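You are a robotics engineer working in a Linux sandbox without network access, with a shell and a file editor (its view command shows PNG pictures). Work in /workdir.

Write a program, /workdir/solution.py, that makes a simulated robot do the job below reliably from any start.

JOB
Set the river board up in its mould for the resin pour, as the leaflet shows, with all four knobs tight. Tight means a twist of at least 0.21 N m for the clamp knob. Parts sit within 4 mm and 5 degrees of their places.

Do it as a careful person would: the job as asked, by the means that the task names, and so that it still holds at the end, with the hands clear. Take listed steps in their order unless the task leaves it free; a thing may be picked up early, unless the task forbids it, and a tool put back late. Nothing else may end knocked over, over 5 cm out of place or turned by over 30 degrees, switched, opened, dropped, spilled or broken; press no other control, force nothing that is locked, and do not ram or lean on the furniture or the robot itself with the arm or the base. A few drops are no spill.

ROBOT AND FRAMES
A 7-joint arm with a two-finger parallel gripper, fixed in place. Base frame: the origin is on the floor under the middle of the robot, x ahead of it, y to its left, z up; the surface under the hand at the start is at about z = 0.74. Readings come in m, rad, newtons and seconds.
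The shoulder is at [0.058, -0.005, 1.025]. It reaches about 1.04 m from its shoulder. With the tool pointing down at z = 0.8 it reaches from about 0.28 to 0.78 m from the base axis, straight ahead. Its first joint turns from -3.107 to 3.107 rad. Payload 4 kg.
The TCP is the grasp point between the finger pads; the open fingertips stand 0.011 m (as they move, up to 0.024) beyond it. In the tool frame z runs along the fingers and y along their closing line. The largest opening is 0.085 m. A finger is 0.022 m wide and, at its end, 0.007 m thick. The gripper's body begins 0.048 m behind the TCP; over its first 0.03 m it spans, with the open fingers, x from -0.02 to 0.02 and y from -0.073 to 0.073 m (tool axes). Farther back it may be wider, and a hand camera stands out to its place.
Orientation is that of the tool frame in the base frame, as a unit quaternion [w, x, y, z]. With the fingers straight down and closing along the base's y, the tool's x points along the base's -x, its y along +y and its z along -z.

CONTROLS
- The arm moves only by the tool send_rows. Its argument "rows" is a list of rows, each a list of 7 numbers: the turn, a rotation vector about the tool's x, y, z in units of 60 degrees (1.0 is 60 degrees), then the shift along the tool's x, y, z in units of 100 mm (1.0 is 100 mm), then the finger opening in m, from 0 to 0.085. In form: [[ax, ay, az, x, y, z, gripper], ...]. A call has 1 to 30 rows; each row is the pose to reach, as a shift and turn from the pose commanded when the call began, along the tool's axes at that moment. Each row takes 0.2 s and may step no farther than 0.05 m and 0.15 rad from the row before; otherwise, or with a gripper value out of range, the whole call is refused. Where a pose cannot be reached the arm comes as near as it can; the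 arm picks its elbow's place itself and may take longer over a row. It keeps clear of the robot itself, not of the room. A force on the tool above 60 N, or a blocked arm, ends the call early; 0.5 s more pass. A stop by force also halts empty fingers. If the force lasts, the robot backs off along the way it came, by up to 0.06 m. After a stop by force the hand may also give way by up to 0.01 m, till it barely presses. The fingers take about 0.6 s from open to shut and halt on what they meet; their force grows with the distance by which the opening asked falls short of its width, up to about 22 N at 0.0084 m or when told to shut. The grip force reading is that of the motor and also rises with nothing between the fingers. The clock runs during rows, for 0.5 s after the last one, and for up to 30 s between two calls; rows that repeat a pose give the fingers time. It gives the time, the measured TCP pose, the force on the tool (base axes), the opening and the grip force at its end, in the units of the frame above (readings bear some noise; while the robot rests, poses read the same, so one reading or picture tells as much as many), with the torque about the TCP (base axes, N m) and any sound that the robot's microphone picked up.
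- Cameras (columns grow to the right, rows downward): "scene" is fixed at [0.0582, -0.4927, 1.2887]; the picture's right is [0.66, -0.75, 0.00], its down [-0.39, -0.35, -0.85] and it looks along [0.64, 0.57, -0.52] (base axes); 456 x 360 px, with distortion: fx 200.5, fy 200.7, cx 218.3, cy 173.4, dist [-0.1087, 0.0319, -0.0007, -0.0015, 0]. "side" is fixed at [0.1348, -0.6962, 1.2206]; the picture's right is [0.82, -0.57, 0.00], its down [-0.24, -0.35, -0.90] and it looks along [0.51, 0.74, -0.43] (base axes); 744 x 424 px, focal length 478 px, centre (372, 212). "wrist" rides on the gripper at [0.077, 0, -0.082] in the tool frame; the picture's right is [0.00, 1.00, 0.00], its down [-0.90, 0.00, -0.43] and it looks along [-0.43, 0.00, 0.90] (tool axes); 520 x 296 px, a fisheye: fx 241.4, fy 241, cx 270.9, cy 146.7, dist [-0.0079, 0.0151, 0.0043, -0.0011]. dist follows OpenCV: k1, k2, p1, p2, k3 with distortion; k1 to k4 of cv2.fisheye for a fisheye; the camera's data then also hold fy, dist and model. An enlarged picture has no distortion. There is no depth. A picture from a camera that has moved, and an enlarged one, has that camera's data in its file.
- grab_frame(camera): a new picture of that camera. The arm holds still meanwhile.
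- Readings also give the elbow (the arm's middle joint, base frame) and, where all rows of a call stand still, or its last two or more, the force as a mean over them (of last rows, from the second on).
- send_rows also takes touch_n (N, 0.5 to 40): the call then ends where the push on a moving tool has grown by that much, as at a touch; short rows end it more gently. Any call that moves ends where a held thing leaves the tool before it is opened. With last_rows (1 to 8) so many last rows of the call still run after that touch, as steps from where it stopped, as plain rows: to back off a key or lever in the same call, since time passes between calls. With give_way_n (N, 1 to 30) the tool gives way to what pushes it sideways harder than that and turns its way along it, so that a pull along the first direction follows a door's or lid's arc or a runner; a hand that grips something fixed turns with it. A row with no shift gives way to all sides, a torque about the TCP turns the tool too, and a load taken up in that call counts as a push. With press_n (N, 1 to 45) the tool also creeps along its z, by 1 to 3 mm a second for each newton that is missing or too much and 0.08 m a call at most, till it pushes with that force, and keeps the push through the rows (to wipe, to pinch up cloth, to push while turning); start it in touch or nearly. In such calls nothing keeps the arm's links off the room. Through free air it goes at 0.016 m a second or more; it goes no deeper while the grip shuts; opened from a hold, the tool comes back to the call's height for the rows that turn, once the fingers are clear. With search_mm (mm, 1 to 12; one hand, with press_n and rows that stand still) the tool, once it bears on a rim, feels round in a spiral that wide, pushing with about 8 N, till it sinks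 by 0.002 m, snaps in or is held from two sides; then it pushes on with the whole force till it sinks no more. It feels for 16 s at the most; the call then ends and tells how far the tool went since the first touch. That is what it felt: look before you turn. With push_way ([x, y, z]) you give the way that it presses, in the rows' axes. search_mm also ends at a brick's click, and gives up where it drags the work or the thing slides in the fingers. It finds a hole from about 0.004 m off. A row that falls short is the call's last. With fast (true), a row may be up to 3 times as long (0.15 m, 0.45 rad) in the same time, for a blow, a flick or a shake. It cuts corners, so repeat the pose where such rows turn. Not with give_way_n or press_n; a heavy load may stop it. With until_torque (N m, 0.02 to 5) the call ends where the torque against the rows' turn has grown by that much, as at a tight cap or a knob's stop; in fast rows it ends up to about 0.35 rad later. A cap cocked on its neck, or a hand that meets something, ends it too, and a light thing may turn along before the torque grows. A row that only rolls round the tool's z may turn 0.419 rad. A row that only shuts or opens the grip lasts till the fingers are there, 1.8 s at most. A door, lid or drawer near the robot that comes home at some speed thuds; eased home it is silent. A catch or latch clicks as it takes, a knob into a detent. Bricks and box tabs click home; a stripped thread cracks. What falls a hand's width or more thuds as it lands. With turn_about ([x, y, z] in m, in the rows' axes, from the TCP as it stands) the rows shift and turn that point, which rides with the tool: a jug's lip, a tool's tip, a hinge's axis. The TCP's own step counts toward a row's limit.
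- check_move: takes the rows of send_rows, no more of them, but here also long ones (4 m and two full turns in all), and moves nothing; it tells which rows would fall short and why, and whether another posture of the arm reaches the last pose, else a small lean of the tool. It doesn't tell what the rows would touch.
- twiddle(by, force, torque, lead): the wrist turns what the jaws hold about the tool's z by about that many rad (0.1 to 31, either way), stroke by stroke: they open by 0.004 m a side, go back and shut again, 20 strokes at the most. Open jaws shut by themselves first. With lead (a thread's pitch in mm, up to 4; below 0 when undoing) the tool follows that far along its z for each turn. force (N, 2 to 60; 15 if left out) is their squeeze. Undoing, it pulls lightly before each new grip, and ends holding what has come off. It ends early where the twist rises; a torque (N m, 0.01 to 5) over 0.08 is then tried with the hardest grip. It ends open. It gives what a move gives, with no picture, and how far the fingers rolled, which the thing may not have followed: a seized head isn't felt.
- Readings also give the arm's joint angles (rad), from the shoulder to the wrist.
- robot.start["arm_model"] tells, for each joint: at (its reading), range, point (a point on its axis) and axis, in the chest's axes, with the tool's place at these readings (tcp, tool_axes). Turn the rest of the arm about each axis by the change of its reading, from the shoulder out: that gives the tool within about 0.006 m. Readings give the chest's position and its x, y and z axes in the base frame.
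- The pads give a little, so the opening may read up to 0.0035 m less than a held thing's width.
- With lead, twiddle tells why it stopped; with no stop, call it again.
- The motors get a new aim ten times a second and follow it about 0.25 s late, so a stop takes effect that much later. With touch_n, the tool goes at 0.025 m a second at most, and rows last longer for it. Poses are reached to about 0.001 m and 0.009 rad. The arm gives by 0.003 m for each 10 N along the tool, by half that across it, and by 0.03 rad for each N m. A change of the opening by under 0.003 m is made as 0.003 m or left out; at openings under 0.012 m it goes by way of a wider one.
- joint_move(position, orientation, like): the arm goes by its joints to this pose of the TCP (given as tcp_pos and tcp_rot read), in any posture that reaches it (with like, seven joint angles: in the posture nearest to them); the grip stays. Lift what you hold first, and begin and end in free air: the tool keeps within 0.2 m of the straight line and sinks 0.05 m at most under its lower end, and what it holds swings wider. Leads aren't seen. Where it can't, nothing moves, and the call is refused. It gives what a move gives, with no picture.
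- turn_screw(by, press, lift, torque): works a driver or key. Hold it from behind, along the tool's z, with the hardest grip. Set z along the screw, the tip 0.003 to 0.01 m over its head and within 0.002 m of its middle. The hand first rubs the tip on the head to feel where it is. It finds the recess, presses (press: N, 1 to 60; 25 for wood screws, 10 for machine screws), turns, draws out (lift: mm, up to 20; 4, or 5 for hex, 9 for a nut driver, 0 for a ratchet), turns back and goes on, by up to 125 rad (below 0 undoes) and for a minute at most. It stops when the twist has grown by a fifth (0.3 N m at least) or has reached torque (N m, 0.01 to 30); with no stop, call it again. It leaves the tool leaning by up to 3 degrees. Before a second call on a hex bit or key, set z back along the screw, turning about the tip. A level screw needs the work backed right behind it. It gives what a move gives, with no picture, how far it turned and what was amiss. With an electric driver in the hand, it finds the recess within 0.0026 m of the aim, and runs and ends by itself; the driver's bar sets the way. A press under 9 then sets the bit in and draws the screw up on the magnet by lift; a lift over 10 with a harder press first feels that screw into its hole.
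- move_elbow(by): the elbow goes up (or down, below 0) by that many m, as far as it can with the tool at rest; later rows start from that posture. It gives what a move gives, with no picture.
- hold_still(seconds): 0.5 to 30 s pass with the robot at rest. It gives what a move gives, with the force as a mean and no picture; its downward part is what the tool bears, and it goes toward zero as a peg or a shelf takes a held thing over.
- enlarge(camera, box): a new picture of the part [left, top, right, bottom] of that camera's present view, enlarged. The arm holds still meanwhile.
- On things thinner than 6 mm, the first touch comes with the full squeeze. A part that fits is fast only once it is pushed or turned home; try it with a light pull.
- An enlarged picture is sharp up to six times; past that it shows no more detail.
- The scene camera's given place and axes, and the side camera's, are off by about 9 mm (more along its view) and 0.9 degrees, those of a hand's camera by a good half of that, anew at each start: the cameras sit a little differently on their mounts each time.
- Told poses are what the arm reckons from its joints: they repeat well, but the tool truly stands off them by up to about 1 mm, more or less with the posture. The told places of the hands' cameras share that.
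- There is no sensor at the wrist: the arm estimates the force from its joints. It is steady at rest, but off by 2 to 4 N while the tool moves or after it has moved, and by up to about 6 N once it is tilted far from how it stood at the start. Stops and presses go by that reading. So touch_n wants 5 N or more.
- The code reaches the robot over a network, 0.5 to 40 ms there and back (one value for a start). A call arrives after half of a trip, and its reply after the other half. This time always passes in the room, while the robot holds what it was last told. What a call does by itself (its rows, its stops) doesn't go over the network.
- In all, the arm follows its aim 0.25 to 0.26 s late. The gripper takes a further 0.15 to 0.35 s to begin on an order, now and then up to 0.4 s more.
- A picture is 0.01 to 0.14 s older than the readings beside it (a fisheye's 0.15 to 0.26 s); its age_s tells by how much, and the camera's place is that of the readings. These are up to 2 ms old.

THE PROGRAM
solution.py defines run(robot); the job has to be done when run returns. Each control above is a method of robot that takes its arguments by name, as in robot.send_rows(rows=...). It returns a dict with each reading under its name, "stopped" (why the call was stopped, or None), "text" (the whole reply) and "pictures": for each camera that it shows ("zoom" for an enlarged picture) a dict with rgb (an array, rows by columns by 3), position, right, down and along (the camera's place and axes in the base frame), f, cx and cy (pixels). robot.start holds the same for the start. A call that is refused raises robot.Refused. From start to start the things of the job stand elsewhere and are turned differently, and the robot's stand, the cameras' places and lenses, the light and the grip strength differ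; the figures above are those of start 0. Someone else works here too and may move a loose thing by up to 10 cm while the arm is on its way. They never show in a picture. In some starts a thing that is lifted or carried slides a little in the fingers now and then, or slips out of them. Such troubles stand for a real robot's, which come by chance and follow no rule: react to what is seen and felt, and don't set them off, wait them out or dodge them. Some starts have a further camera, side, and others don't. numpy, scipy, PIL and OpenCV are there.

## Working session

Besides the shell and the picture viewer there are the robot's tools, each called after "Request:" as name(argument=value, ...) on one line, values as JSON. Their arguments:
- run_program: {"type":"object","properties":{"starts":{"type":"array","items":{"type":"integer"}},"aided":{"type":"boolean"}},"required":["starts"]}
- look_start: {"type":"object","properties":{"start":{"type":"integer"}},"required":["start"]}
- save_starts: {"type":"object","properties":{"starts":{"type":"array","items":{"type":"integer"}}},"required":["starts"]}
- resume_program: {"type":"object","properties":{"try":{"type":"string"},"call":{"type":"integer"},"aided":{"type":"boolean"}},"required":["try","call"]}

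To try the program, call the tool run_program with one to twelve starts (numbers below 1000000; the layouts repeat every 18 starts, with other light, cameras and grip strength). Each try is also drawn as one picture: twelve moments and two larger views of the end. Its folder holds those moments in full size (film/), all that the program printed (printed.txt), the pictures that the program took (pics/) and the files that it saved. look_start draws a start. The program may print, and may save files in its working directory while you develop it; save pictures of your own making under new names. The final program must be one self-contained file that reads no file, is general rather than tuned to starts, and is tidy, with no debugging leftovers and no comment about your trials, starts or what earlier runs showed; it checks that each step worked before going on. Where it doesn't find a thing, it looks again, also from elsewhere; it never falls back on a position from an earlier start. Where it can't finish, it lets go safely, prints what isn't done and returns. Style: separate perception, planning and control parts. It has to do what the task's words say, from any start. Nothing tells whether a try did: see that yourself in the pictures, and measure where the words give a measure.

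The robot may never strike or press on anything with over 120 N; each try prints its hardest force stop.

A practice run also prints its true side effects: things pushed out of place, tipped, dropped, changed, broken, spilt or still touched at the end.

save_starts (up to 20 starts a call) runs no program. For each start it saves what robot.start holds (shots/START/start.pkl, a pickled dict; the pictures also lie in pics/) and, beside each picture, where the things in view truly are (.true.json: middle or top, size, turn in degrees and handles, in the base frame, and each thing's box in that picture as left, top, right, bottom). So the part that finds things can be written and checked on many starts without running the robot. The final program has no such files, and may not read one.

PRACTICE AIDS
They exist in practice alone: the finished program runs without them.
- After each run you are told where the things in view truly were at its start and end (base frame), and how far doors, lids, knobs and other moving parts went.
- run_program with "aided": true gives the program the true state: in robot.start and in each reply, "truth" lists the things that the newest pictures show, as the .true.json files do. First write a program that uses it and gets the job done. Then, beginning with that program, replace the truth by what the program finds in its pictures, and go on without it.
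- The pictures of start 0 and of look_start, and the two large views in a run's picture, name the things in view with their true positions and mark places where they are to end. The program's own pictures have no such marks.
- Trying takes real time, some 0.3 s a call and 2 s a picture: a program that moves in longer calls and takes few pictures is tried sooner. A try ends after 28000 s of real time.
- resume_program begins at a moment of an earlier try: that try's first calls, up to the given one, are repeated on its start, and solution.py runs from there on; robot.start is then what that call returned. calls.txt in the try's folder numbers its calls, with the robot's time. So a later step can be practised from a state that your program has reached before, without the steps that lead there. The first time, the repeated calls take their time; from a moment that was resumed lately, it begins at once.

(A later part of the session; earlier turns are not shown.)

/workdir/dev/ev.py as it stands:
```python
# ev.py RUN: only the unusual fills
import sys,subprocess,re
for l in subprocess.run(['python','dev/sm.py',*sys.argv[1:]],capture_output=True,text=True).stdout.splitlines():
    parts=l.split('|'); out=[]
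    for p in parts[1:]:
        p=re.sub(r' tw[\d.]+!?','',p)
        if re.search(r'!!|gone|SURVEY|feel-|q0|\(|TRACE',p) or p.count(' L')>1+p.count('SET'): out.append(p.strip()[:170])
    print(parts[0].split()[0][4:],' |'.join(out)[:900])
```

```bash
cd /workdir; cat src/2_models.py; cat src/4_sight.py | head -230
```

```text
# ======================================================================================
# Models (measures in mm)
# ======================================================================================

# Colours: the middle and the spread of log(red / green), log(blue / green) and log(brightness).
WHITE = (0.0, -0.02, 5.40), (0.09, 0.09, 0.45)
GREY = (-0.01, 0.02, 4.75), (0.07, 0.08, 0.45)
STEEL = (0.0, 0.01, 5.00), (0.08, 0.09, 0.80)
BLACK = (0.0, 0.0, 3.80), (0.11, 0.11, 0.65)
BRASS = (0.22, -0.75, 4.20), (0.14, 0.27, 0.90)
BLUE = (-0.38, 0.33, 4.40), (0.21, 0.17, 0.90)
DARK_WOOD = (0.22, -0.14, 4.20), (0.13, 0.10, 0.65)
PALE_WOOD = (0.21, -0.36, 4.95), (0.10, 0.14, 0.65)
RED = (0.60, -0.12, 4.35), (0.23, 0.14, 0.80)
YELLOW = (0.20, -1.03, 4.80), (0.20, 0.33, 0.95)

TOLD_MOUNT = spin(90 * DEG * Z, (0.0769, 0, -0.0812)) @ spin(-25.5 * DEG * X)
MAX_OPENING = 0.085

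FINGER_PAD = Shape([Solid([(-11, -37.5), (11, -37.5), (11, -5), (10.3, -2.5), (8.5, -0.7), (6, 0), (-6, 0),
                           (-8.5, -0.7), (-10.3, -2.5), (-11, -5)], [(0, -6.5), (0, 0)])], spacing=1.5)
FINGER_BACK = Shape([block((-8, 8), (6.5, 13), (-38, -7)), block((-14, 14), (2, 20), (-60, -38)),
                     block((-14, 14), (20, 35), (-60, -42))], spacing=20)
PALM = Shape([block((-20, 20), (-42, 42), (-100, -48)), block((-20, 20), (-75, 75), (-100, -55))], spacing=20)
WRIST = Shape([block((-56, -30), (-18, 18), (-122, -80)), block((30, 99), (-25, 25), (-122, -81)),
               block((30, 78), (-46, 46), (-168, -133)), Solid(circle(84, sides=12), [(0, -350), (0, -94)])],
              spacing=20)
COLUMN = Shape([Solid(circle(150, sides=12), [(0, -300), (0, 60)])], spacing=12)     # the robot, about its shoulder


def fingertip(opening):
    """How far the fingertips stand beyond the TCP: the fingers swing on links of 57 mm."""
    return np.sqrt(0.0572 ** 2 - (opening / 2 - 0.005) ** 2) - 0.0328


def gripper(opening):
    """The gripper's bodies in the tool frame: two pads, two finger backs and the palm."""
    fingers = [spin(turn * Z) @ shift((0, opening / 2, fingertip(opening))) for turn in (0, np.pi)]
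    return ([Body(FINGER_PAD, finger @ spin(90 * DEG * X)) for finger in fingers]
            + [Body(FINGER_BACK, finger) for finger in fingers] + [Body(PALM, np.eye(4))])


def hand(opening):
    return gripper(opening) + [Body(WRIST, np.eye(4))]


@dataclass(eq=False)
class Kind:
    """A kind of thing. Its length runs along x, and z points up when it stands as in the mould."""
    name: str
    shape: Shape
    count: int = 1
    same: tuple = (np.eye(4),)       # the turns that leave it as it was
    rests: tuple = (Z,)              # the directions that may point up when it lies about
    holds: tuple = (0,)              # where along x it can be gripped
    is_round: bool = False


HALF_TURN = {name: spin(np.pi * axis) for name, axis in zip("xyz", (X, Y, Z))}
ANY_WAY_ROUND = (np.eye(4), *HALF_TURN.values())
ROUND = tuple(spin(angle * DEG * Z) for angle in range(0, 360, 15))

STUDS = [(x, y) for y in (79, -79) for x in (95, -95)]
NOTCHES = (-48, 0, 48)
PALE_NOTCH_FLOORS, DARK_NOTCH_FLOORS = (28, 22, 18.8), (21.5, 27.5, 30.7)
SLAB_BACK = 22.4
THREAD_PITCH, THREAD_LENGTH = 1.25, 8.5


def slab(colour, side, bank, floors):
    """A slab whose straight edge lies on that side of x. Its bank (x, width) and the floors of
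    its dovetail notches are measured from that edge."""
    xs, widths = np.array(bank, float).T
    outline = [(124, 0), (-124, 0)] + [point for point in bank if min(abs(point[0] - x) for x in NOTCHES) > 12]
    for x, floor in zip(NOTCHES, floors):
        left, right = np.interp((x - 10.5, x + 10.5), xs, widths)
        at = next(i for i, point in enumerate(outline) if i > 1 and point[0] > x)
        outline[at:at] = [(x - 13 + (left - floor) / 8, left), (x - 13, floor),
                          (x + 13, floor), (x + 13 - (right - floor) / 8, right)]
    outline = [(x, side * (SLAB_BACK - width)) for x, width in outline][::side]
    rings = [(diameter, x, 0, 10) for diameter in (25.2, 28.6) for x in (-95, 95)]
    return Shape([prism(outline, 20)], colour, rings)


def holes(diameter, pitch, height):
    return [(diameter, x * pitch / 2, 0, z * height / 2) for x in (-1, 1) for z in (-1, 1)]


ALONG = (0, 20, -20, 40, -40, 60, -60)
BASE = Kind("base", Shape([block((-165, 165), (-100, 100), (-20, 0))]
                          + [Solid(circle(8, stud, 16), [(0, 0), (0, 70), (1, 71)]) for stud in STUDS],
                          WHITE, spacing=4), same=(np.eye(4), HALF_TURN["z"]))
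TRAYS = [Kind("tray", Shape([prism(rectangle(330, width), 8)], GREY, spacing=4), same=ANY_WAY_ROUND)
         for width in (270, 260)]
LEAFLET = Kind("leaflet", Shape([prism(rectangle(420, 297), 4)], WHITE, spacing=6),
               rests=(np.array([0, np.cos(30 * DEG), np.sin(30 * DEG)]),))
LONG_WALL = Kind("long wall", Shape([prism([
    (-150, -9), (150, -9), (150, 9), (137.4, 9), (137.4, 4), (124.6, 4), (124.6, 9),
    (-124.6, 9), (-124.6, 4), (-137.4, 4), (-137.4, 9), (-150, 9)], 40)], BLUE, holes(9, 190, 40)),
    2, (np.eye(4), HALF_TURN["y"]), (Z, Y, -Y), ALONG)
SHORT_WALL = Kind("short wall", Shape([prism(rectangle(148.8, 12), 40, 1)], BLUE), 2, ANY_WAY_ROUND, (Z, Y), ALONG)
PALE_SLAB = Kind("pale slab", slab(PALE_WOOD, 1, [
    (-124, 49.4), (-117, 50.4), (-100, 53.8), (-86, 54.2), (-74, 54.8), (-66, 53.8), (-58, 51.6), (-37.5, 47.8),
    (-24, 44), (-10.5, 42.4), (10.5, 40.7), (20, 41.2), (30, 40.9), (37.5, 41.7), (58, 42.5), (76, 43.9),
    (93, 42.1), (109, 43.1), (124, 43.1)], PALE_NOTCH_FLOORS), rests=(Z, -Z, -Y, Y), holds=(24, -24))
DARK_SLAB = Kind("dark slab", slab(DARK_WOOD, -1, [
    (-124, 44.6), (-117, 43.8), (-107, 42), (-91, 41), (-82, 39.2), (-75, 38.4), (-66, 39.4), (-59, 39.7),
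    (-37.5, 42.9), (-30, 44.9), (-20, 46.5), (-10.5, 49.7), (10, 52.3), (25, 53.8), (32, 53.2), (37.5, 52.2),
    (58.5, 50.6), (67, 49), (76, 48), (88, 48.4), (101, 47.2), (111, 48.1), (118, 48.5), (124, 47.7)],
    DARK_NOTCH_FLOORS), rests=(Z, -Z, Y, -Y), holds=(24, -24))
KEY = Kind("key", Shape([prism([(-44, -12.2), (0, -6), (44, -12.2), (44, 12.2), (0, 6), (-44, 12.2)], 30, 0.8)],
                        RED, spacing=2), 3, ANY_WAY_ROUND, (Z, Y), (0, 15, -15, 30, -30))
PAD = Kind("pad", Shape([prism(circle(23.7), 19.7)], YELLOW, spacing=2), 4,
           ROUND + tuple(turn @ HALF_TURN["x"] for turn in ROUND), (Z, X), is_round=True)
BAR = Kind("bar", Shape([prism(rectangle(191.4, 21.4), 15.6)], STEEL, holes(10, 158, 15.6)),
           2, ANY_WAY_ROUND, (Z, Y), ALONG[:5])
KNOB = Kind("knob", Shape([prism(circle(29.1), 14), Solid(circle(16), [(0, -13), (0, -7)])], (BLACK, BRASS),
                          [(10, 0, 0, 7), (8, 0, 0, -13)], spacing=2), 4, ROUND, (Z, X, -Z), is_round=True)
KIT = (LONG_WALL, PALE_SLAB, DARK_SLAB, BAR, SHORT_WALL, KEY, PAD, KNOB)


@dataclass(eq=False)
class Slot:
    """A part's place in the mould's frame."""
    kind: Kind
    pose: np.ndarray
    entry: float                     # how far above where it is set down the part meets what guides it
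    guides: tuple                    # the kinds of part that guide its ends
    stroke: np.ndarray               # how far it is pushed or screwed after it has been set down


def slot_at(kind, x, y, z, yaw, entry, guides=(), stroke=0 * Z):
    return Slot(kind, spin(yaw * DEG * Z, np.array([x, y, z]) * MM), entry * MM, guides, stroke * MM)


SLABS = (PALE_SLAB, DARK_SLAB)
STEPS = {
    "long walls": [slot_at(LONG_WALL, 0, 79, 20, 180, 71), slot_at(LONG_WALL, 0, -79, 20, 0, 71)],
    "short walls": [slot_at(SHORT_WALL, x, 0, 20, 90, 40, (LONG_WALL,)) for x in (131, -131)],
    "slabs": [slot_at(kind, 0, side * 47.2, 10, 0, 40, (SHORT_WALL,), side * 19 * Y)
              for kind, side in zip(SLABS, (1, -1))],
    "keys": [slot_at(KEY, NOTCHES[i], (DARK_NOTCH_FLOORS[i] - PALE_NOTCH_FLOORS[i]) / 2, 15, 90, 20, SLABS)
             for i in (1, 0, 2)],
    "pads": [slot_at(PAD, x, y, 30, 0, 20, SLABS) for y in (47.2, -47.2) for x in (95, -95)],
    "bars": [slot_at(BAR, x, 0, 48, 90, 31, (LONG_WALL,)) for x in (95, -95)],
    "knobs": [slot_at(KNOB, x, y, 69, 0, 6.5, (LONG_WALL,), -THREAD_LENGTH * Z) for x, y in STUDS],
}


PLAUSIBLE, DOUBTFUL, GOOD = 0.35, 0.45, 0.6      # qualities of a match
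TABLE_HEIGHT, TRAY_HEIGHT = 0.74, 0.008
WORK_AREA = ((0.12, -0.65), (0.98, 0.92))


@dataclass(eq=False)
class Thing(Body):
    """A body of some kind, with the quality (0 to 1) of the match that gave its pose."""
    kind: Kind
    quality: float = 0
    setbacks: int = 0            # how often it couldn't be taken

    def overlaps(self, other, depth=4 * MM):
        if np.linalg.norm(self.position - other.position) > self.shape.radius + other.shape.radius:
            return False
        middles = carry(self.pose, self.shape.face_points - depth * self.shape.face_normals)
        return (other.distance(middles, 0) < 0).mean() > 0.1


def distinct(found, others, least=PLAUSIBLE):
    """The finds of at least that quality that overlap neither a better one nor one of the others, best first."""
    chosen = []
    for thing in sorted(found, key=lambda thing: -thing.quality):
        if thing.quality > least and not any(thing.overlaps(other) for other in others + chosen):
            chosen.append(thing)
    return chosen


def resting(kind, up, support):
    """The pose at x = y = 0 of a thing that lies on a level support with that direction up."""
    frame = align(up, Z)
    frame[2, 3] = support - carry(frame, kind.shape.corners)[:, 2].min()
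    return frame


class Plan:
    """How a resting thing looks from straight above, at the height that holds most of its outline."""

    def __init__(self, kind, up):
        shape, frame = kind.shape, resting(kind, up, 0)
        facing = shape.edge_faces @ up > 0.02
        drawn = (facing[:, 0] != facing[:, 1]) | (shape.is_mark & facing[:, 0])
        points, ways = carry(frame, shape.edge_points[drawn]), shape.edge_ways[drawn] @ frame[:3, :3].T
        heights = np.sort(points[:, 2])
        crowd = (np.abs(heights - heights[:, None]) < 4 * MM).sum(1)
        self.level = heights[np.argmax(crowd > 0.9 * crowd.max())]
        near = (np.abs(points[:, 2] - self.level) < 16 * MM) & (np.abs(ways[:, 2]) < 0.7)
        self.edges = points[near] @ (1, 1j, 0)
        self.slants = np.exp(2j * np.angle(ways[near] @ (1, 1j, 0)))
        faces = carry(frame, shape.face_points[shape.face_normals @ up > 0.3])
        self.inside = faces[np.abs(faces[:, 2] - self.level) < 16 * MM] @ (1, 1j, 0)
        around = np.concatenate([self.edges + side * 6 * MM * np.sqrt(-self.slants) for side in (1, -1)])
        self.outside = around[np.abs(around[:, None] - faces @ (1, 1j, 0)).min(1) > 5.5 * MM]
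        self.cell = max(2 * MM, shape.radius / 55)
        repeats = any(np.allclose(turn[:3, :3] @ up, up) and np.trace(turn) < 0.01 for turn in kind.same)
        span = np.pi if repeats or kind is LONG_WALL else 2 * np.pi
        count = 1 if kind.is_round and abs(up[2]) > 0.9 else int(span * shape.radius / (2 * self.cell)) + 1
        self.yaws = np.arange(count) * span / count

    def spectra(self, yaw, size):
        """The Fourier transforms of its edge and colour masks when it is turned by yaw."""
        masks = np.zeros((3, *size), np.float32)
        slants = self.slants * np.exp(2j * yaw) / len(self.edges)
        for layer, points, values in ((0, self.edges, slants.real), (1, self.edges, slants.imag),
                                      (2, self.inside, 0.8 / len(self.inside)),
                                      (2, self.outside, -0.3 / len(self.outside))):
            cells = -points * np.exp(1j * yaw) / self.cell
            np.add.at(masks[layer], (np.round(cells.real).astype(int), np.round(cells.imag).astype(int)), values)
        return fft.rfft2(masks)


class Sight:
    """Finds things in views and measures their poses in the robot's base frame."""

    def __init__(self, table):
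        self.mount = TOLD_MOUNT
        self.table = table
        self.top = np.float32([(0, -1), (1.2, -1), (1.2, 1), (0, 1)])      # the outline of the table's top
        self.plans = {}

    def camera(self, view):
        return view.tool @ self.mount

    def sighting(self, view, body, others):
        """The view, the body's shape, and what may hide the body, in the camera's frame."""
        back, eye = inverse(self.camera(view)), self.camera(view)[:3, 3]
        way, length = unit(body.position - eye), np.linalg.norm(body.position - eye)
        hiders = [part.moved(inverse(self.mount)) for part in gripper(view.opening)]
        for other in others:
            nearest = eye + way * np.clip((other.position - eye) @ way, 0, length)
            if other is not body and np.linalg.norm(other.position - nearest) < other.shape.radius + body.shape.radius:
                hiders.append(other.moved(back))
        return view, body.shape, hiders

    def outline(self, view, body, others):
        return Outline(view, body.moved(inverse(self.camera(view))), self.sighting(view, body, others)[2], 2)

    def best_views(self, body, views, others, count=1):
        """The views that show the body best."""
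        worth = [self.outline(view, body, others).share ** 2 / np.linalg.norm(body.position - self.camera(view)[:3, 3])
                 for view in views]
        return [views[i] for i in np.argsort(worth)[::-1][:count] if worth[i] > 0]

    def colour_match(self, view, thing, hiders):
        shape, body = thing.shape, thing.moved(inverse(self.camera(view)))
        rays = unit(inverse(body.pose)[:3, 3] - shape.face_points)
        chosen = np.flatnonzero((rays * shape.face_normals).sum(1) > 0.3)
        chosen = chosen[::len(chosen) // 150 + 1]
        chosen = chosen[in_sight(view, carry(body.pose, shape.face_points[chosen]), [body, *hiders])]
        if not len(chosen):
            return 0
        pixels = view.project(carry(body.pose, shape.face_points[chosen]))
        return likeness(sample(view.image, pixels[None])[0], shape.face_colours[chosen]).mean()

    def refine(self, kind, guess, views, others, doubt, axes=np.eye(3), shown=0.15):
        """Fits a thing to the views. doubt: how far off the guess may be, along and about the axes.
        shown: how much of its outline one of the views should show."""
        body = Body(kind.shape, guess)
        sightings = [self.sighting(view, body, others) for view in views]
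        backs = [inverse(self.camera(view)) for view in views]
        scale = max(view.focal / np.linalg.norm(carry(back, body.position)) for view, back in zip(views, backs))
        span = np.clip(2 * scale * np.hypot(max(doubt[:3]), 0.5 * max(doubt[3:]) * kind.shape.radius), 3, 40)
        step, outlines = match_edges(sightings, lambda x: [back @ nudge(guess, x, axes) for back in backs], doubt, span)
        thing = Thing(kind.shape, nudge(guess, step, axes), kind)
        shares = np.array([outline.share for outline in outlines])
        edges = shares @ [outline.score() for outline in outlines] / max(shares.sum(), 0.01)
        colour = self.colour_match(views[shares.argmax()], thing, sightings[shares.argmax()][2])
        thing.quality = edges * min(1, 0.3 + 1.4 * colour) * min(1, shares.max() / shown) ** 2
        return thing

    def levels_under(self, body, others):
        """The heights of the table and of the other things' tops beneath a body, the likeliest first."""
        points = np.vstack([body.cloud()[::7], np.tile(body.position, (len(body.shape.cloud) // 7, 1))])
        heights = np.full(len(points), self.table)
        for other in others:
            top = other.position[2] if other.kind is BASE else other.corners()[:, 2].max()
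            if other.kind is not LEAFLET:
                over = other.distance(points * (1, 1, 0) + (0, 0, top - MM), 0) < 0
                heights[over] = np.maximum(heights[over], top)
        levels, counts = np.unique(heights.round(3), return_counts=True)
        return levels[np.argsort(-counts)[:2]]

    def is_borne(self, body, others, play=5 * MM):
        """Whether a body rests on the table, or on a tray or another thing."""
        cloud = body.cloud()
        height = cloud[:, 2].min() - self.table
        if height < -play or cv2.pointPolygonTest(self.top, body.position[:2].tolist(), True) < -3 * MM:
            return False
        return height < TRAY_HEIGHT + play or any(other.distance(cloud[::3] - play * Z, 0).min() < 0 for other in others)

    def settle(self, kind, guess, views, others, off=4 * MM, thorough=False):
        """Fits a thing that lies about near the guess. It counts as level unless a tilt fits clearly better."""
        def best_of(starts, doubt, own_axes=False):
            fits = [self.refine(kind, start, views, others, doubt, start[:3, :3] if own_axes else np.eye(3), 0.6)
                    for start in starts]
            for thing in fits:
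                if kind in KIT and thing.quality > PLAUSIBLE:
                    is_sunk = any(thing.overlaps(other) for other in others if other.kind in TRAYS)
                    thing.quality *= (0.8 if is_sunk else 1) * (1 if self.is_borne(thing, others) else 0.5)
            return max(fits, key=lambda thing: thing.quality)

        up = max(kind.rests + (X, -X), key=lambda rest: guess[2, :3] @ rest) if kind in KIT else kind.rests[0]
        if kind.is_round and abs(guess[2, 2]) < 0.7:
            up = unit(guess[2, :3] * (1, 1, 0))
        level = align(guess[:3, :3] @ up, Z) @ pose(guess[:3, :3])
        height = resting(kind, up, 0)[2, 3]
        supports = self.levels_under(Body(kind.shape, guess), others) if kind in KIT else [guess[2, 3] - height]
        lookalikes = [HALF_TURN["z"]] if kind is LONG_WALL else [spin(np.pi * up)] if kind is KNOB else []
        starts = [shift((*guess[:2, 3], support + height)) @ level @ turn
                  for support in supports for turn in (np.eye(4), *lookalikes)]
        swing = 0.2 if kind.is_round else 1.5 * off / kind.shape.radius
        flat = best_of(starts, (off, off, 0.5 * MM if kind in KIT else off, 0.002, 0.002, swing))
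        if kind not in KIT or (len(supports) == 1 and flat.quality > GOOD and not thorough):
            return flat
        starts = [flat.pose, guess]
        if kind.is_round:
            tilts = ((25, 60), (55, 45), (90, 30), (120, 60)) if thorough else ((25, 90),)
            starts += [spin(tilt * DEG * spin(way * DEG * Z)[:3, 0], flat.position)
                       for tilt, step in tilts for way in range(0, 360, step)]
        elif thorough and flat.quality < GOOD:
            starts += [flat.pose @ spin(roll * DEG * X) for roll in (-25, -12, 12, 25)]
            starts += [shift(0.01 * Z) @ flat.pose @ spin(side * 0.015 / kind.shape.radius * Y) for side in (-1, 1)]
        pitch = 0.2 if kind.is_round else 5 * MM / kind.shape.radius
        tilted = best_of(starts, (off, off, off, 0.2 if kind.is_round else 0.1, pitch, pitch), own_axes=True)
        return tilted if tilted.quality > flat.quality + 0.08 else flat

    def ground_map(self, views, grid, colour):
        """Edge directions and the likeness of a colour at the points of a level grid."""
        total, weight = np.zeros((3, *grid.shape[:2]), np.float32), np.full(grid.shape[:2], 1e-9, np.float32)
        for view in views:
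            points = carry(inverse(self.camera(view)), grid).astype(np.float32)
            pixels = view.project(points)
            fingers = np.zeros(view.image.shape[:2], np.float32)
            for part in gripper(view.opening):
                hull = cv2.convexHull(view.project(carry(inverse(self.mount), part.corners())).astype(np.int32))
                cv2.fillConvexPoly(fingers, hull, 1)
            seen = ndimage.binary_erosion(view.shows(points) & (sample(fingers, pixels) == 0), iterations=2)
            image = sample(view.image, pixels)
            dy, dx = (cv2.Scharr(image, cv2.CV_32F, *order) / 32 for order in ((1, 0), (0, 1)))
            across = np.stack([(dy ** 2 - dx ** 2).sum(2), -2 * (dx * dy).sum(2)])
            power = np.hypot(*across) + 1e-6
            strength = clarity(np.sqrt(power) / (cv2.blur(image.mean(2), (3, 3)) + 20) / 2)
            trust = seen / (points ** 2).sum(2) ** 2
            total += trust * np.concatenate([across / power * strength, likeness(image, colour)[None]])
            weight += trust
        return total / weight

    def find_top(self, views):
        """Takes the largest stretch of wood at the table's height for the table's top."""
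        xs, ys = np.arange(0, 1.2, 0.005), np.arange(-1, 1, 0.005)
        grid = np.stack(np.broadcast_arrays(xs[:, None], ys, self.table), -1)
        wood = ndimage.binary_opening(self.ground_map(views, grid, PALE_WOOD)[2] > 0.3, iterations=2)
        labels, _ = ndimage.label(ndimage.binary_dilation(wood, iterations=10))
        if wood.sum() > 4000:
            largest = wood & (labels == np.bincount(labels[wood]).argmax())
            self.top = cv2.convexHull(grid[largest][:, :2].astype(np.float32))[:, 0]

    def candidates(self, kind, up, views, area, support):
        """The poses within an area (low and high corner) where the thing's plan matches, best first."""
        plan = self.plans.get((kind, tuple(up))) or self.plans.setdefault((kind, tuple(up)), Plan(kind, up))
        low = np.array(area[0]) - kind.shape.radius
        size = [fft.next_fast_len(int(n), True) for n in (np.array(area[1]) + kind.shape.radius - low) / plan.cell]
        xs, ys = (start + np.arange(n) * plan.cell for start, n in zip(low, size))
        grid = np.stack(np.broadcast_arrays(xs[:, None], ys, support + plan.level), -1)
        ground = fft.rfft2(self.ground_map(views, grid, kind.shape.colour).astype(np.float32))
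        best, yaws = np.zeros(size), np.zeros(size)
        for yaw in plan.yaws:
            match = fft.irfft2((ground * plan.spectra(yaw, size)).sum(0), size)
```

```bash
cd /workdir; cat src/4_sight.py | tail -n +231; python dev/ev.py 021_start30 | cut -c1-200 | head -70
```

```text
            yaws[match > best] = yaw
            best = np.maximum(best, match)
        peaks = [(i, j) for i, j in np.argwhere((best == ndimage.maximum_filter(best, 9)) & (best > 0.4))
                 if cv2.pointPolygonTest(self.top, (xs[i], ys[j]), True) > -3 * MM]
        return [shift((xs[i], ys[j], 0)) @ spin(yaws[i, j] * Z) @ resting(kind, up, support)
                for i, j in sorted(peaks, key=lambda peak: -best[peak])[:60]]

    def search(self, kind, views, area, others, count, supports=(4 * MM,), shunned=()):
        """Up to count things of a kind, apart from the others and from the shunned finds, best first."""
        found, taken = [], [thing for thing in (*others, *shunned) if thing.kind not in TRAYS]

        def fits(guesses, thorough=False):
            for guess in guesses:
                body = Thing(kind.shape, guess, kind)
                known = [thing for thing in others + found if thing.kind in KIT and thing.quality > GOOD]
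                if self.is_borne(body, others, 0.012) and not any(body.overlaps(other) for other in known):
                    seeing = self.best_views(body, views, others, 1 if self.mount is TOLD_MOUNT else 3)
                    if seeing:
                        yield self.settle(kind, guess, seeing, others, thorough=thorough)

        for support, up in itertools.product(supports, kind.rests):
            guesses = self.candidates(kind, up, views, area, self.table + support)
            for tried, thing in enumerate(itertools.islice(fits(guesses), 2 * count + 2 + 6 // len(supports))):
                found.append(thing)
                if tried > count and len(distinct(found, taken, GOOD)) >= count:
                    break
            if len(distinct(found, taken, GOOD)) >= count:
                break
        else:
            poor = [thing.pose for thing in distinct(found, taken, 0.1)[:count + 2] if thing.quality <= GOOD]
            found += list(fits(poor, thorough=True))
        return distinct(found, taken)[:count]

    def search_fixture(self, kinds, count, support, views, others):
        """Large things on the table that come in these kinds. Their edges are faint or partly
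        covered, so a poor match will do."""
        found = []
        for guess in self.candidates(kinds[0], kinds[0].rests[0], views, WORK_AREA, self.table + support)[:count + 3]:
            seeing = self.best_views(Body(kinds[0].shape, guess), views, others, 4)
            for kind, off in itertools.product(kinds if seeing else (), (4 * MM, 12 * MM)):
                rough = self.refine(kind, guess, seeing, others, (off, off, 1e-6, 1e-6, 1e-6, 4 * off))
                found.append(self.refine(kind, rough.pose, seeing, others, (3 * MM, 3 * MM, 1e-6, 1e-6, 1e-6, 0.01)))
        return distinct(found, others, PLAUSIBLE / 2)[:count]

    def calibrate(self, base, base_view, finger_view):
        """Measures where the camera sits on the hand, from the fingers and from the level base."""
        pads, backs = gripper(finger_view.opening)[:2], gripper(finger_view.opening)[2:]

        def finger_sightings():
            return [(finger_view, pad.shape, [part.moved(inverse(self.mount)) for part in backs]) for pad in pads]

        def finger_poses(step):
            return [inverse(nudge(self.mount, step)) @ pad.pose for pad in pads]

        def all_poses(step):
            return finger_poses(step[:6]) + [inverse(base_view.tool @ nudge(self.mount, step[:6]))
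                                             @ nudge(base.pose, step[6:])]

        for off, span in ((6 * MM, 45), (3 * MM, 12)):
            self.mount = nudge(self.mount, match_edges(finger_sightings(), finger_poses, [off] * 3 + [0.004] * 3, span)[0])
        base = self.refine(BASE, base.pose, [base_view], [], [6 * MM] * 3 + [0.012, 0.012, 0.02])
        base.pose = levelled(base.pose)
        for span in (10, 3):
            doubt = [2 * MM] * 3 + [0.01] * 3 + [4 * MM] * 3 + [1e-6, 1e-6, 0.01]
            step, outlines = match_edges(finger_sightings() + [self.sighting(base_view, base, [])], all_poses, doubt, span)
            self.mount, base.pose = nudge(self.mount, step[:6]), nudge(base.pose, step[6:])
        self.table = base.corners()[:, 2].min()
        base.quality = min(outline.score() for outline in outlines)
        return base

    def in_hand(self, held, view):
        """Fits a held thing (tool frame), which may have slid or swung between the pads."""
        def fit(slide, swing, doubt):
            grip = shift(fingertip(view.opening) * Z - 8 * MM * Z)
            guess = view.tool @ shift(slide) @ grip @ spin(swing * DEG * Y) @ inverse(grip) @ held.pose
            return self.refine(held.kind, guess, [view], [], doubt, view.tool[:3, :3])

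        def merit(thing):
            return thing.quality - np.dot(apart(thing.pose, view.tool @ held.pose), (8, 0.3))

        best = fit((0, 0, 0), 0, (0.4 * MM, 0.5 * MM, 0.7 * MM, 0.003, 0.004, 0.012))
        if best.quality < 0.8:
            fits = [fit(np.array(slide) * MM, swing, (2 * MM, 0.7 * MM, 3 * MM, 0.005, 0.04, 0.012))
                    for swing in (0, 7, -7, 15, -15, 25, -25) for slide in ((0, 0, 0), (0, 0, 7), (8, 0, 3), (-8, 0, 3))]
            slid = max(fits, key=merit)
            ray = unit(best.position - self.camera(view)[:3, 3])      # one view tells little about a shift along it
            if merit(slid) > best.quality + 0.08 + min(40 * abs((slid.position - best.position) @ ray), 0.17):
                best = slid
        return Thing(held.shape, inverse(view.tool) @ best.pose, held.kind, best.quality)


class Scene:
    """What is known of the things on the table. The mould's base is fixed; rejected holds the finds
    that turned out to be false or of no use, so that a search doesn't bring them up again."""

    def __init__(self):
        self.sight = Sight(TABLE_HEIGHT)
        self.base = None
        self.fixtures, self.loose, self.rejected, self.placed = [], [], [], {}

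    def things(self, without=None):
        every = [self.base, *self.fixtures, *self.loose, *self.placed.values()]
        return [thing for thing in every if thing is not None and thing is not without]

    def missing(self, kind):
        return kind.count - sum(thing.kind is kind for thing in self.things())

    def reject(self, thing):
        if thing in self.loose:
            self.loose.remove(thing)
        self.rejected.append(thing)

    def search_fixtures(self, views):
        """Finds the table's top, the base, the leaflet and the trays."""
        self.sight.find_top(views)
        self.fixtures = []
        if self.base is None:
            self.base = next(iter(self.sight.search(BASE, views, WORK_AREA, [], 1, (0,))), None)
        for kinds, count, support in (([LEAFLET], 1, 4 * MM), (TRAYS, 2, 0)):
            self.fixtures += self.sight.search_fixture(kinds, count, support, views, self.things())

    def search_parts(self, views, area=WORK_AREA, kinds=KIT, supports=(4 * MM,), least=PLAUSIBLE):
        """Finds the parts that aren't accounted for."""
        for kind in kinds:
            if self.missing(kind) > 0:
                shunned = [thing for thing in self.rejected if thing.kind is kind]
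                found = self.sight.search(kind, views, area, self.things(), self.missing(kind), supports, shunned)
                self.loose += [thing for thing in found if thing.quality > least]

    def search_near(self, position, kind, views):
        """Looks for a part that was moved or dropped, also on top of other things."""
        area = (position[:2] - 0.18, position[:2] + 0.18)
        self.search_parts(views, area, [kind], np.array([4, 22, 42, 60]) * MM, DOUBTFUL)

    def review(self, views, wanted=None):
        """Measures the wanted part anew and checks that the other loose parts in view are where they were."""
        gone = []
        for thing in list(self.loose):
            others = self.things(thing)
            outlines = [self.sight.outline(view, thing, others) for view in views]
            best = max(outlines, key=lambda outline: outline.share)
            if thing is wanted or (best.share > 0.5 and best.score() < GOOD):
                found = self.sight.settle(thing.kind, thing.pose, views, others, thorough=thing is wanted)
                thing.pose, thing.quality = found.pose, found.quality
                if thing.quality < DOUBTFUL:
                    self.loose.remove(thing)
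                    gone.append(thing)
        for thing in gone:
            self.search_near(thing.position, thing.kind, views)

    def measure_guides(self, slot, views, held=()):
        """Measures anew the base with its studs, and the parts that guide another into its slot."""
        for thing in [self.base, *{self.placed[guide] for guide in self.guides(slot)}]:
            doubt = (0.7 * MM, 0.7 * MM, 0.1 * MM, 1e-6, 1e-6, 0.003)
            found = self.sight.refine(thing.kind, thing.pose, views, [*self.things(thing), *held], doubt)
            if found.quality > DOUBTFUL:
                thing.pose = found.pose

    def guides(self, slot):
        """The filled slot that guides each end of a part."""
        options = [other for other in self.placed if other.kind in slot.guides]
        return [min(options, key=lambda other: Body(other.kind.shape, other.pose).distance(end[None], 1)[0])
                for end in ends_of(slot)] if options else []

    def goal(self, slot):
        """Where a part belongs, going by the base and by the parts that guide its ends.
        Nothing confines a pad, so it goes midway between the two."""
        goal, guides = self.base.pose @ slot.pose, self.guides(slot)
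        if not guides:
            return goal
        first, last = (carry(self.placed[guide].pose @ inverse(guide.pose), end) * (1, 1, 0)
                       for guide, end in zip(guides, ends_of(slot)))
        guided = pose(align(goal[:3, 0], unit(last - first))[:3, :3] @ goal[:3, :3], (first + last) / 2 + goal[2, 3] * Z)
        return blend(goal, guided, 0.5) if slot.kind is PAD else guided

    def entry(self, slot, share=1):
        """Where a part is set down: short of its place by the stroke that follows, or by a share of it."""
        return shift(-share * self.base.pose[:3, :3] @ slot.stroke) @ self.goal(slot)

    def find_at(self, slot, views):
        """The best match of a slot's part at its place, or else somewhere along its stroke."""
        others = self.things(self.placed.get(slot))
        tilt = min(0.5 * MM / slot.kind.shape.radius, 0.015)
        best = None
        for share, off in itertools.product((0, 0.35, 0.7, 1) if slot.stroke.any() else (0,), (1.5 * MM, 4 * MM)):
            doubt = (off, off, off / 2, tilt, tilt, 10 * off)
            thing = self.sight.refine(slot.kind, self.entry(slot, share), views, others, doubt)
            if best is None or thing.quality > best.quality + 0.05:
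                best = thing
        return best

    def in_slot(self, slot, thing):
        """Of the poses in which a part looks as it does, the one that is turned least from the slot's."""
        place = self.base.pose @ slot.pose
        return min((thing.pose @ turn for turn in slot.kind.same), key=lambda like: apart(like, place)[1])

    def shortfall(self, slot, thing):
        """How much of its stroke a part that lies in a slot still has to go; None if it doesn't lie in it."""
        like = inverse(self.base.pose) @ self.in_slot(slot, thing)
        turned = np.arccos(min(like[2, 2], 1)) if slot.kind.is_round else apart(like, slot.pose)[1]
        miss, way = (slot.pose - like)[:3, 3], unit(slot.stroke)
        miss[2] = min(miss[2], 0)                # it can't be lower than its place
        ahead = np.clip(miss @ way, 0, slot.stroke @ way + 3 * MM)
        if thing.quality > PLAUSIBLE and np.linalg.norm(miss - ahead * way) < 3 * MM and turned < 4 * DEG:
            return ahead
        return None

    def claim(self, slot, thing):
        """Records a part as placed."""
        like = self.in_slot(slot, thing)
        like[2, 3] = self.goal(slot)[2, 3]
        self.placed[slot] = replace(thing, pose=levelled(like))


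def ends_of(slot):
    return carry(slot.pose, np.outer((-0.5, 0.5), X) * slot.kind.shape.size[0])
start30 30 long h47(1.1 -4.1 p1) L76 feel+ h54 h58 L77 feel+ h65 h69 L78 feel+ h76 h80 L78 feel+ h87 h91 L79 feel+ h98 c |106 long h124(1.0 -3.6 p1) L61 feel- h131(-0.1 -0.6 p-6) c |201 pale h219(1.6 
```

```bash
cd /workdir; python dev/ev.py 021_start30 | fold -w 220; cat dev/lx.sh; cat dev/hook.py; wc -l runs/021_start30/log.txt
```

```text
start30 30 long h47(1.1 -4.1 p1) L76 feel+ h54 h58 L77 feel+ h65 h69 L78 feel+ h76 h80 L78 feel+ h87 h91 L79 feel+ h98 c |106 long h124(1.0 -3.6 p1) L61 feel- h131(-0.1 -0.6 p-6) c |201 pale h219(1.6 -4.7 p-0) L7 feel- h
225 c |241 dark h259(0.9 -5.5 p0) L7 feel- h265 c |281 key h298(-1.3 -3.4 p1) L13 feel+ h305 h309q0.42 L20 feel+ h316q0.42 h320q0.42 L15 feel- h327q0.42 h331q0.42 L13 feel+ h338q0.42 c346 q0.56 c352 q0.55 c358 q0.44 !!fi
l |358 key gone364 h375q0.37 L31 feel- h381q0.37 h385(-6.8 -1.4 p-1) L31 feel- h391 h395 L39 feel+ h401(-3.9 -4.7 p-6) h405 L29 feel- h411 h415 L29 feel- h421 h425 L29 feel- |440 key h457q0.48 L24 feel- h463q0.48 h467(-3
.9 -4.6 p-2) L30 feel- h473 h477 L28 feel- h483q0.47 h487 L30 feel- h493 h497 L30 feel- h503 h507 L30 feel- h513 !!fill the k |535 key h552(0.8 -2.3 p-1) L16 feel+ h559 h563(-1.3 -3.0 p-7) L7 feel- h570q0.47 h574 L15 fee
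l+ h581(-3.3 -1.1 p-10) h585
#!/bin/bash
# lx.sh RUN from to [pattern] [width] : log lines without plain moves
awk -v a=$2 -v b=$3 '$1>=a && $1<=b' runs/$1/log.txt | grep -E "${4:-.}" | sed -E 's/^ *([0-9]+) +[0-9.]+ +/\1 /; s/ +/ /g; s/send_rows/rows/; s/pickup\[/[/g' | cut -c1-${5:-200}
import pickle as _pk, time as _tm, traceback as _tb, builtins as _bi
import warnings; warnings.simplefilter('ignore'); np.set_printoptions(precision=3, suppress=True, linewidth=250)
_real_run = run
_D = dict(pics=[], clock=0, n=0, depth=0, truth=None)
def _v(T):
    return '(%.1f %.1f %.1f | %s)' % (*(T[:3, 3] * 1000), ' '.join('%.1f' % a for a in Rotation.from_matrix(T[:3, :3]).as_euler('ZYX', degrees=True)))
def _s(a):
    if type(a) is Body: return 'body'
    if isinstance(a, Thing): return f'{a.kind.name}{_v(a.pose)}q{a.quality:.2f}'
    if isinstance(a, np.ndarray): return _v(a) if a.shape == (4, 4) else str(a)
    if isinstance(a, Slot): return f'slot {a.kind.name}{(a.pose[:2,3]*1000).round()}'
    if isinstance(a, Kind): return a.name
    if isinstance(a, View): return f'v{getattr(a,"n","?")}'
    if isinstance(a, Pickup): return f'pickup[{_v(a.tool)} w{a.grasp.width*1000:.1f} b{a.grasp.bite*1000:.0f} o{a.opening*1000:.1f} c{a.cost:.2f}]'
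    if isinstance(a, Transfer): return f'transfer[{_s(a.pickup)} goal{_v(a.goal)} o{a.opening*1000:.1f} c{a.cost:.2f}]'
    if isinstance(a, (list, tuple)): return '[' + ' '.join(_s(x) for x in a[:8]) + ']'
    if isinstance(a, float): return '%.4f' % a
    return str(a)[:200]
def _log(*a):
    print(f'{_D["n"]:4d} {_D["clock"]:6.1f}', ' ' * _D['depth'], *a, file=_D['f'], flush=True)
def _wrap(cls, name, enter=False):
    f = getattr(cls, name)
    def g(self, *a, **k):
        t = _tm.process_time()
        if enter: _log('>', name, _s(a), k or '')
        _D['depth'] += 1
        try: r = f(self, *a, **k)
        except Setback as e:
            _D['depth'] -= 1; _log('!', name, e); raise
        _D['depth'] -= 1
        if (not enter or name in ('lower',)) and not (name == 'check_slot' and _D['n'] < 30 and r.quality < 0.3): _log('<', name, '' if enter or name in ('in_hand', 'calibrate') else _s(a[0]), '->', _s(r), '%.1fs' % (_tm.process_time() - t) if _tm.process_time() - t > 1 else '')
        return r
    setattr(cls, name, g)
class _Spy:
    def __init__(s, robot): s._r = robot; s.start = robot.start; s.Refused = robot.Refused
    def __getattr__(s, name):
        def f(**k):
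            _D['n'] += 1
            r = getattr(s._r, name)(**k)
            _D['clock'] = r.get('clock', _D['clock']); _D['truth'] = r.get('truth', _D['truth'])
            if name not in ('hold_still', 'enlarge', 'check_move'):
                T = pose(Rotation.from_quat(np.roll(r['tcp_rot'], -1)).as_matrix(), r['tcp_pos'])
                _log('.', name, len(k.get('rows', [])), {a: b for a, b in k.items() if a not in ('rows', 'position', 'orientation', 'like', 'push_way')} or '', _v(T), 'w%.1f' % (r['width'] * 1000), 'F', np.round(r['contact_force'], 1), 'q', np.round(r['joint angles'], 1)[[2, 3, 5, 6]], (r['stopped'] or '').replace('the force on the tool changed by as much as was asked; the commanded pose now lies on the row\'s line, as far along as the tool got', 'TOUCH'), r['text'].replace('\n', ' | ') if name == 'twiddle' or 'search_mm' in k or 'sound' in r['text'].lower() or 'heard' in r['text'].lower() else '')
            if name == 'enlarge' and k['camera'] == 'wrist': _D['pic'] = _D['n']; r['pictures']['zoom']['n'] = _D['n']; _snap(r)
            return r
        return f
def _snap(r):
    w = _D['job'].worker; sc = w.scene; p = dict(r['pictures']['zoom'])
    p['rgb'] = cv2.imencode('.png', p['rgb'][..., ::-1])[1]
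    st = lambda t, tag: (tag, t.kind.name, t.pose.copy(), t.quality, float(t.shape.size[1]))
    _pk.dump(dict(start=_D.pop('start', None), n=_D['n'], pic=p, width=w.arm.width, gains=w.gains, mount=w.sight.mount, table=w.sight.table, top=w.sight.top, truth=r.get('truth'),
                  things=[st(t, 'loose' if t in sc.loose else 'placed' if t in sc.placed.values() else 'fix') for t in sc.things()] + ([st(w.held, 'held')] if w.held else [])), _D['p']); _D['p'].flush()
_vi = View.__init__
def _vinit(self, picture, *a): _vi(self, picture, *a); self.n = picture.get('n')
View.__init__ = _vinit
for _c, _ns in ((Worker, 'unwind explore survey inspect look_at_mould pick insert set_down put_aside let_go lower push_home screw_down release'), (Job, 'fill recover retighten')):
    for _n in _ns.split(): _wrap(_c, _n, True)
for _c, _ns in ((Sight, 'calibrate in_hand search'), (Scene, 'find_at'), (Planner, 'transfer staging')):
    for _n in _ns.split(): _wrap(_c, _n)
_mh = Worker.measure_held
def _measure_held(self, view):
    before = self.held.pose; _mh(self, view); d = self.held.pose @ inverse(before)
    _log('moved', *((self.held.position - before[:3, 3]) * 1000).round(1), *np.degrees(rotation_vector(d)).round(1), '%.2f' % self.held.quality)
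Worker.measure_held = _measure_held
_rv = Scene.review
def _review(self, views, wanted=None):
    before = list(self.loose); t = _tm.process_time(); _rv(self, views, wanted)
    _log('review', _s(views), _s(wanted), 'gone', _s([b for b in before if b not in self.loose]), '%.1fs' % (_tm.process_time() - t))
Scene.review = _review
def run(robot):
    _D['f'] = open('log.txt', 'w'); _D['p'] = open('log.pkl', 'wb'); t0 = _tm.time()
    _D['start'] = {k: robot.start[k] for k in ('arm_model', 'chest axes', 'chest position')}
    _ji = Job.__init__
    def ji(self, r): _D['job'] = self; _ji(self, r)
    Job.__init__ = ji
    try: _real_run(_Spy(robot))
    except Exception: _log(_tb.format_exc()); print(_tb.format_exc()[-700:])
    print('placed', len(_D['job'].scene.placed), 'clock %.0f real %.0f cpu %.0f' % (_D['clock'], _tm.time() - t0, _tm.process_time()))
724 runs/021_start30/log.txt
```

```bash
cd /workdir; dev/lx.sh 021_start30 281 360 '^ *[0-9]+ +[0-9.]+ +(<|>|!|moved|review)' 190; ls -d /workdir/tries/* 2>/dev/null | tail -3; ls runs/021_start30 | head
```

```text
281 < find_at slot dark slab[ 0. -47.] -> dark slab(446.8 80.0 764.9 | -91.8 0.0 0.1)q0.77 1.1s
281 > fill [slot key[0. 3.]] 
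281 > inspect [key(294.3 -85.5 756.4 | 55.4 5.6 -5.1)q0.79 0] 
287 review [v284 v287] key(292.6 -84.6 755.6 | 55.8 6.8 -5.2)q0.80 gone [] 0.5s
287 < transfer key(292.6 -84.6 755.6 | 55.8 6.8 -5.2)q0.80 -> transfer[[(5.0 0.0 18.7 | 0.0 15.0 180.0) w16.2 b21 o38.2 c1.54] goal(496.4 78.9 769.2 | -1.2 0.0 -0.0) o26.2 c1.54] 
287 > pick [key(292.6 -84.6 755.6 | 55.8 6.8 -5.2)q0.80 [(5.0 0.0 18.7 | 0.0 15.0 180.0) w16.2 b21 o38.2 c1.54] [v284 v287]] 
295 > insert [slot key[0. 3.] transfer[[(5.0 0.0 18.7 | 0.0 15.0 180.0) w16.2 b21 o38.2 c1.54] goal(496.4 78.9 769.2 | -1.2 0.0 -0.0) o26.2 c1.54]] 
298 < in_hand -> key(-1.4 -0.5 15.6 | 1.6 16.2 -179.9)q0.68 
298 moved -1.3 -0.5 -3.4 0.1 1.4 1.5 0.68
299 > lower [(500.3 78.3 783.8 | 0.6 16.2 -179.6) 0.0200] 
302 < lower -> 0.0129 
305 < in_hand -> key(-1.0 -0.7 16.0 | 2.0 16.2 -179.9)q0.23 
305 moved 0.0 0.0 0.0 0.0 0.0 0.0 0.68
309 < in_hand -> key(-1.6 -0.3 15.8 | 0.9 16.2 -179.9)q0.42 
309 moved -0.3 0.2 0.2 0.0 -0.0 -0.7 0.42
310 > lower [(500.6 79.5 783.9 | -1.6 16.2 -179.9) 0.0200] 
313 < lower -> 0.0205 
316 < in_hand -> key(-2.0 0.4 14.2 | -0.3 16.2 -179.9)q0.12 
316 moved 0.0 0.0 0.0 0.0 0.0 0.0 0.42
320 < in_hand -> key(-2.3 0.1 14.3 | -0.2 16.4 -179.9)q0.32 
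320 moved 0.0 0.0 0.0 0.0 0.0 0.0 0.42
321 > lower [(500.3 79.7 783.9 | -1.9 16.2 -179.9) 0.0200] 
324 < lower -> 0.0150 
327 < in_hand -> key(-1.6 -0.3 15.8 | 0.1 16.2 -179.9)q0.14 
327 moved 0.0 0.0 0.0 0.0 0.0 0.0 0.42
331 < in_hand -> key(-1.7 0.6 15.8 | 0.7 16.2 -179.9)q0.21 
331 moved 0.0 0.0 0.0 0.0 0.0 0.0 0.42
332 > lower [(501.0 78.7 783.9 | -0.6 16.2 -179.9) 0.0200] 
335 < lower -> 0.0134 
338 < in_hand -> key(-2.3 0.4 15.4 | 0.8 16.2 -179.9)q0.11 
338 moved 0.0 0.0 0.0 0.0 0.0 0.0 0.42
338 > release [0.0262] 
340 > look_at_mould [0] 
346 < find_at slot key[0. 3.] -> key(492.1 79.4 770.3 | 0.9 -0.1 0.8)q0.56 
346 > look_at_mould [60] 
352 < find_at slot key[0. 3.] -> key(492.9 77.8 770.5 | 0.1 0.1 0.0)q0.55 
352 > look_at_mould [-60] 
358 < find_at slot key[0. 3.] -> key(493.3 84.2 768.2 | -1.6 -0.0 0.2)q0.44 
358 < search key -> [key(490.7 83.0 779.3 | -1.6 12.6 -0.8)q0.64] 
358 ! fill the key doesn't sit fast in its place
358 > recover [] 
358 > fill [slot key[0. 3.]] 
358 > inspect [key(336.2 -182.0 757.9 | 0.0 -0.0 0.0)q0.90 0] 
calls.txt
film
film.png
log.pkl
log.txt
pics
printed.txt
solution.py
```

```bash
cd /workdir; cat dev/show.py; python dev/show.py 021_start30 3 520 298+ 305+ 338+ 346- 352- 457+
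```

```text
# show.py run cols size n1 n2 ... (n+ : draw the scene as known at the next picture; n- : no overlay)
from util import *
R=recs(sys.argv[1]); ns=sorted(R); ims=[]
for a in sys.argv[4:]:
    n=int(a.strip('+-')); n=min(ns,key=lambda x:abs(x-n)); v=R[n].view()
    sc=R[ns[min(ns.index(n)+1,len(ns)-1)] if a.endswith('+') else n].scene()
    ims.append(show(sc,v,[] if a.endswith('-') else None))
grid(ims,int(sys.argv[2]),size=int(sys.argv[3]))
```

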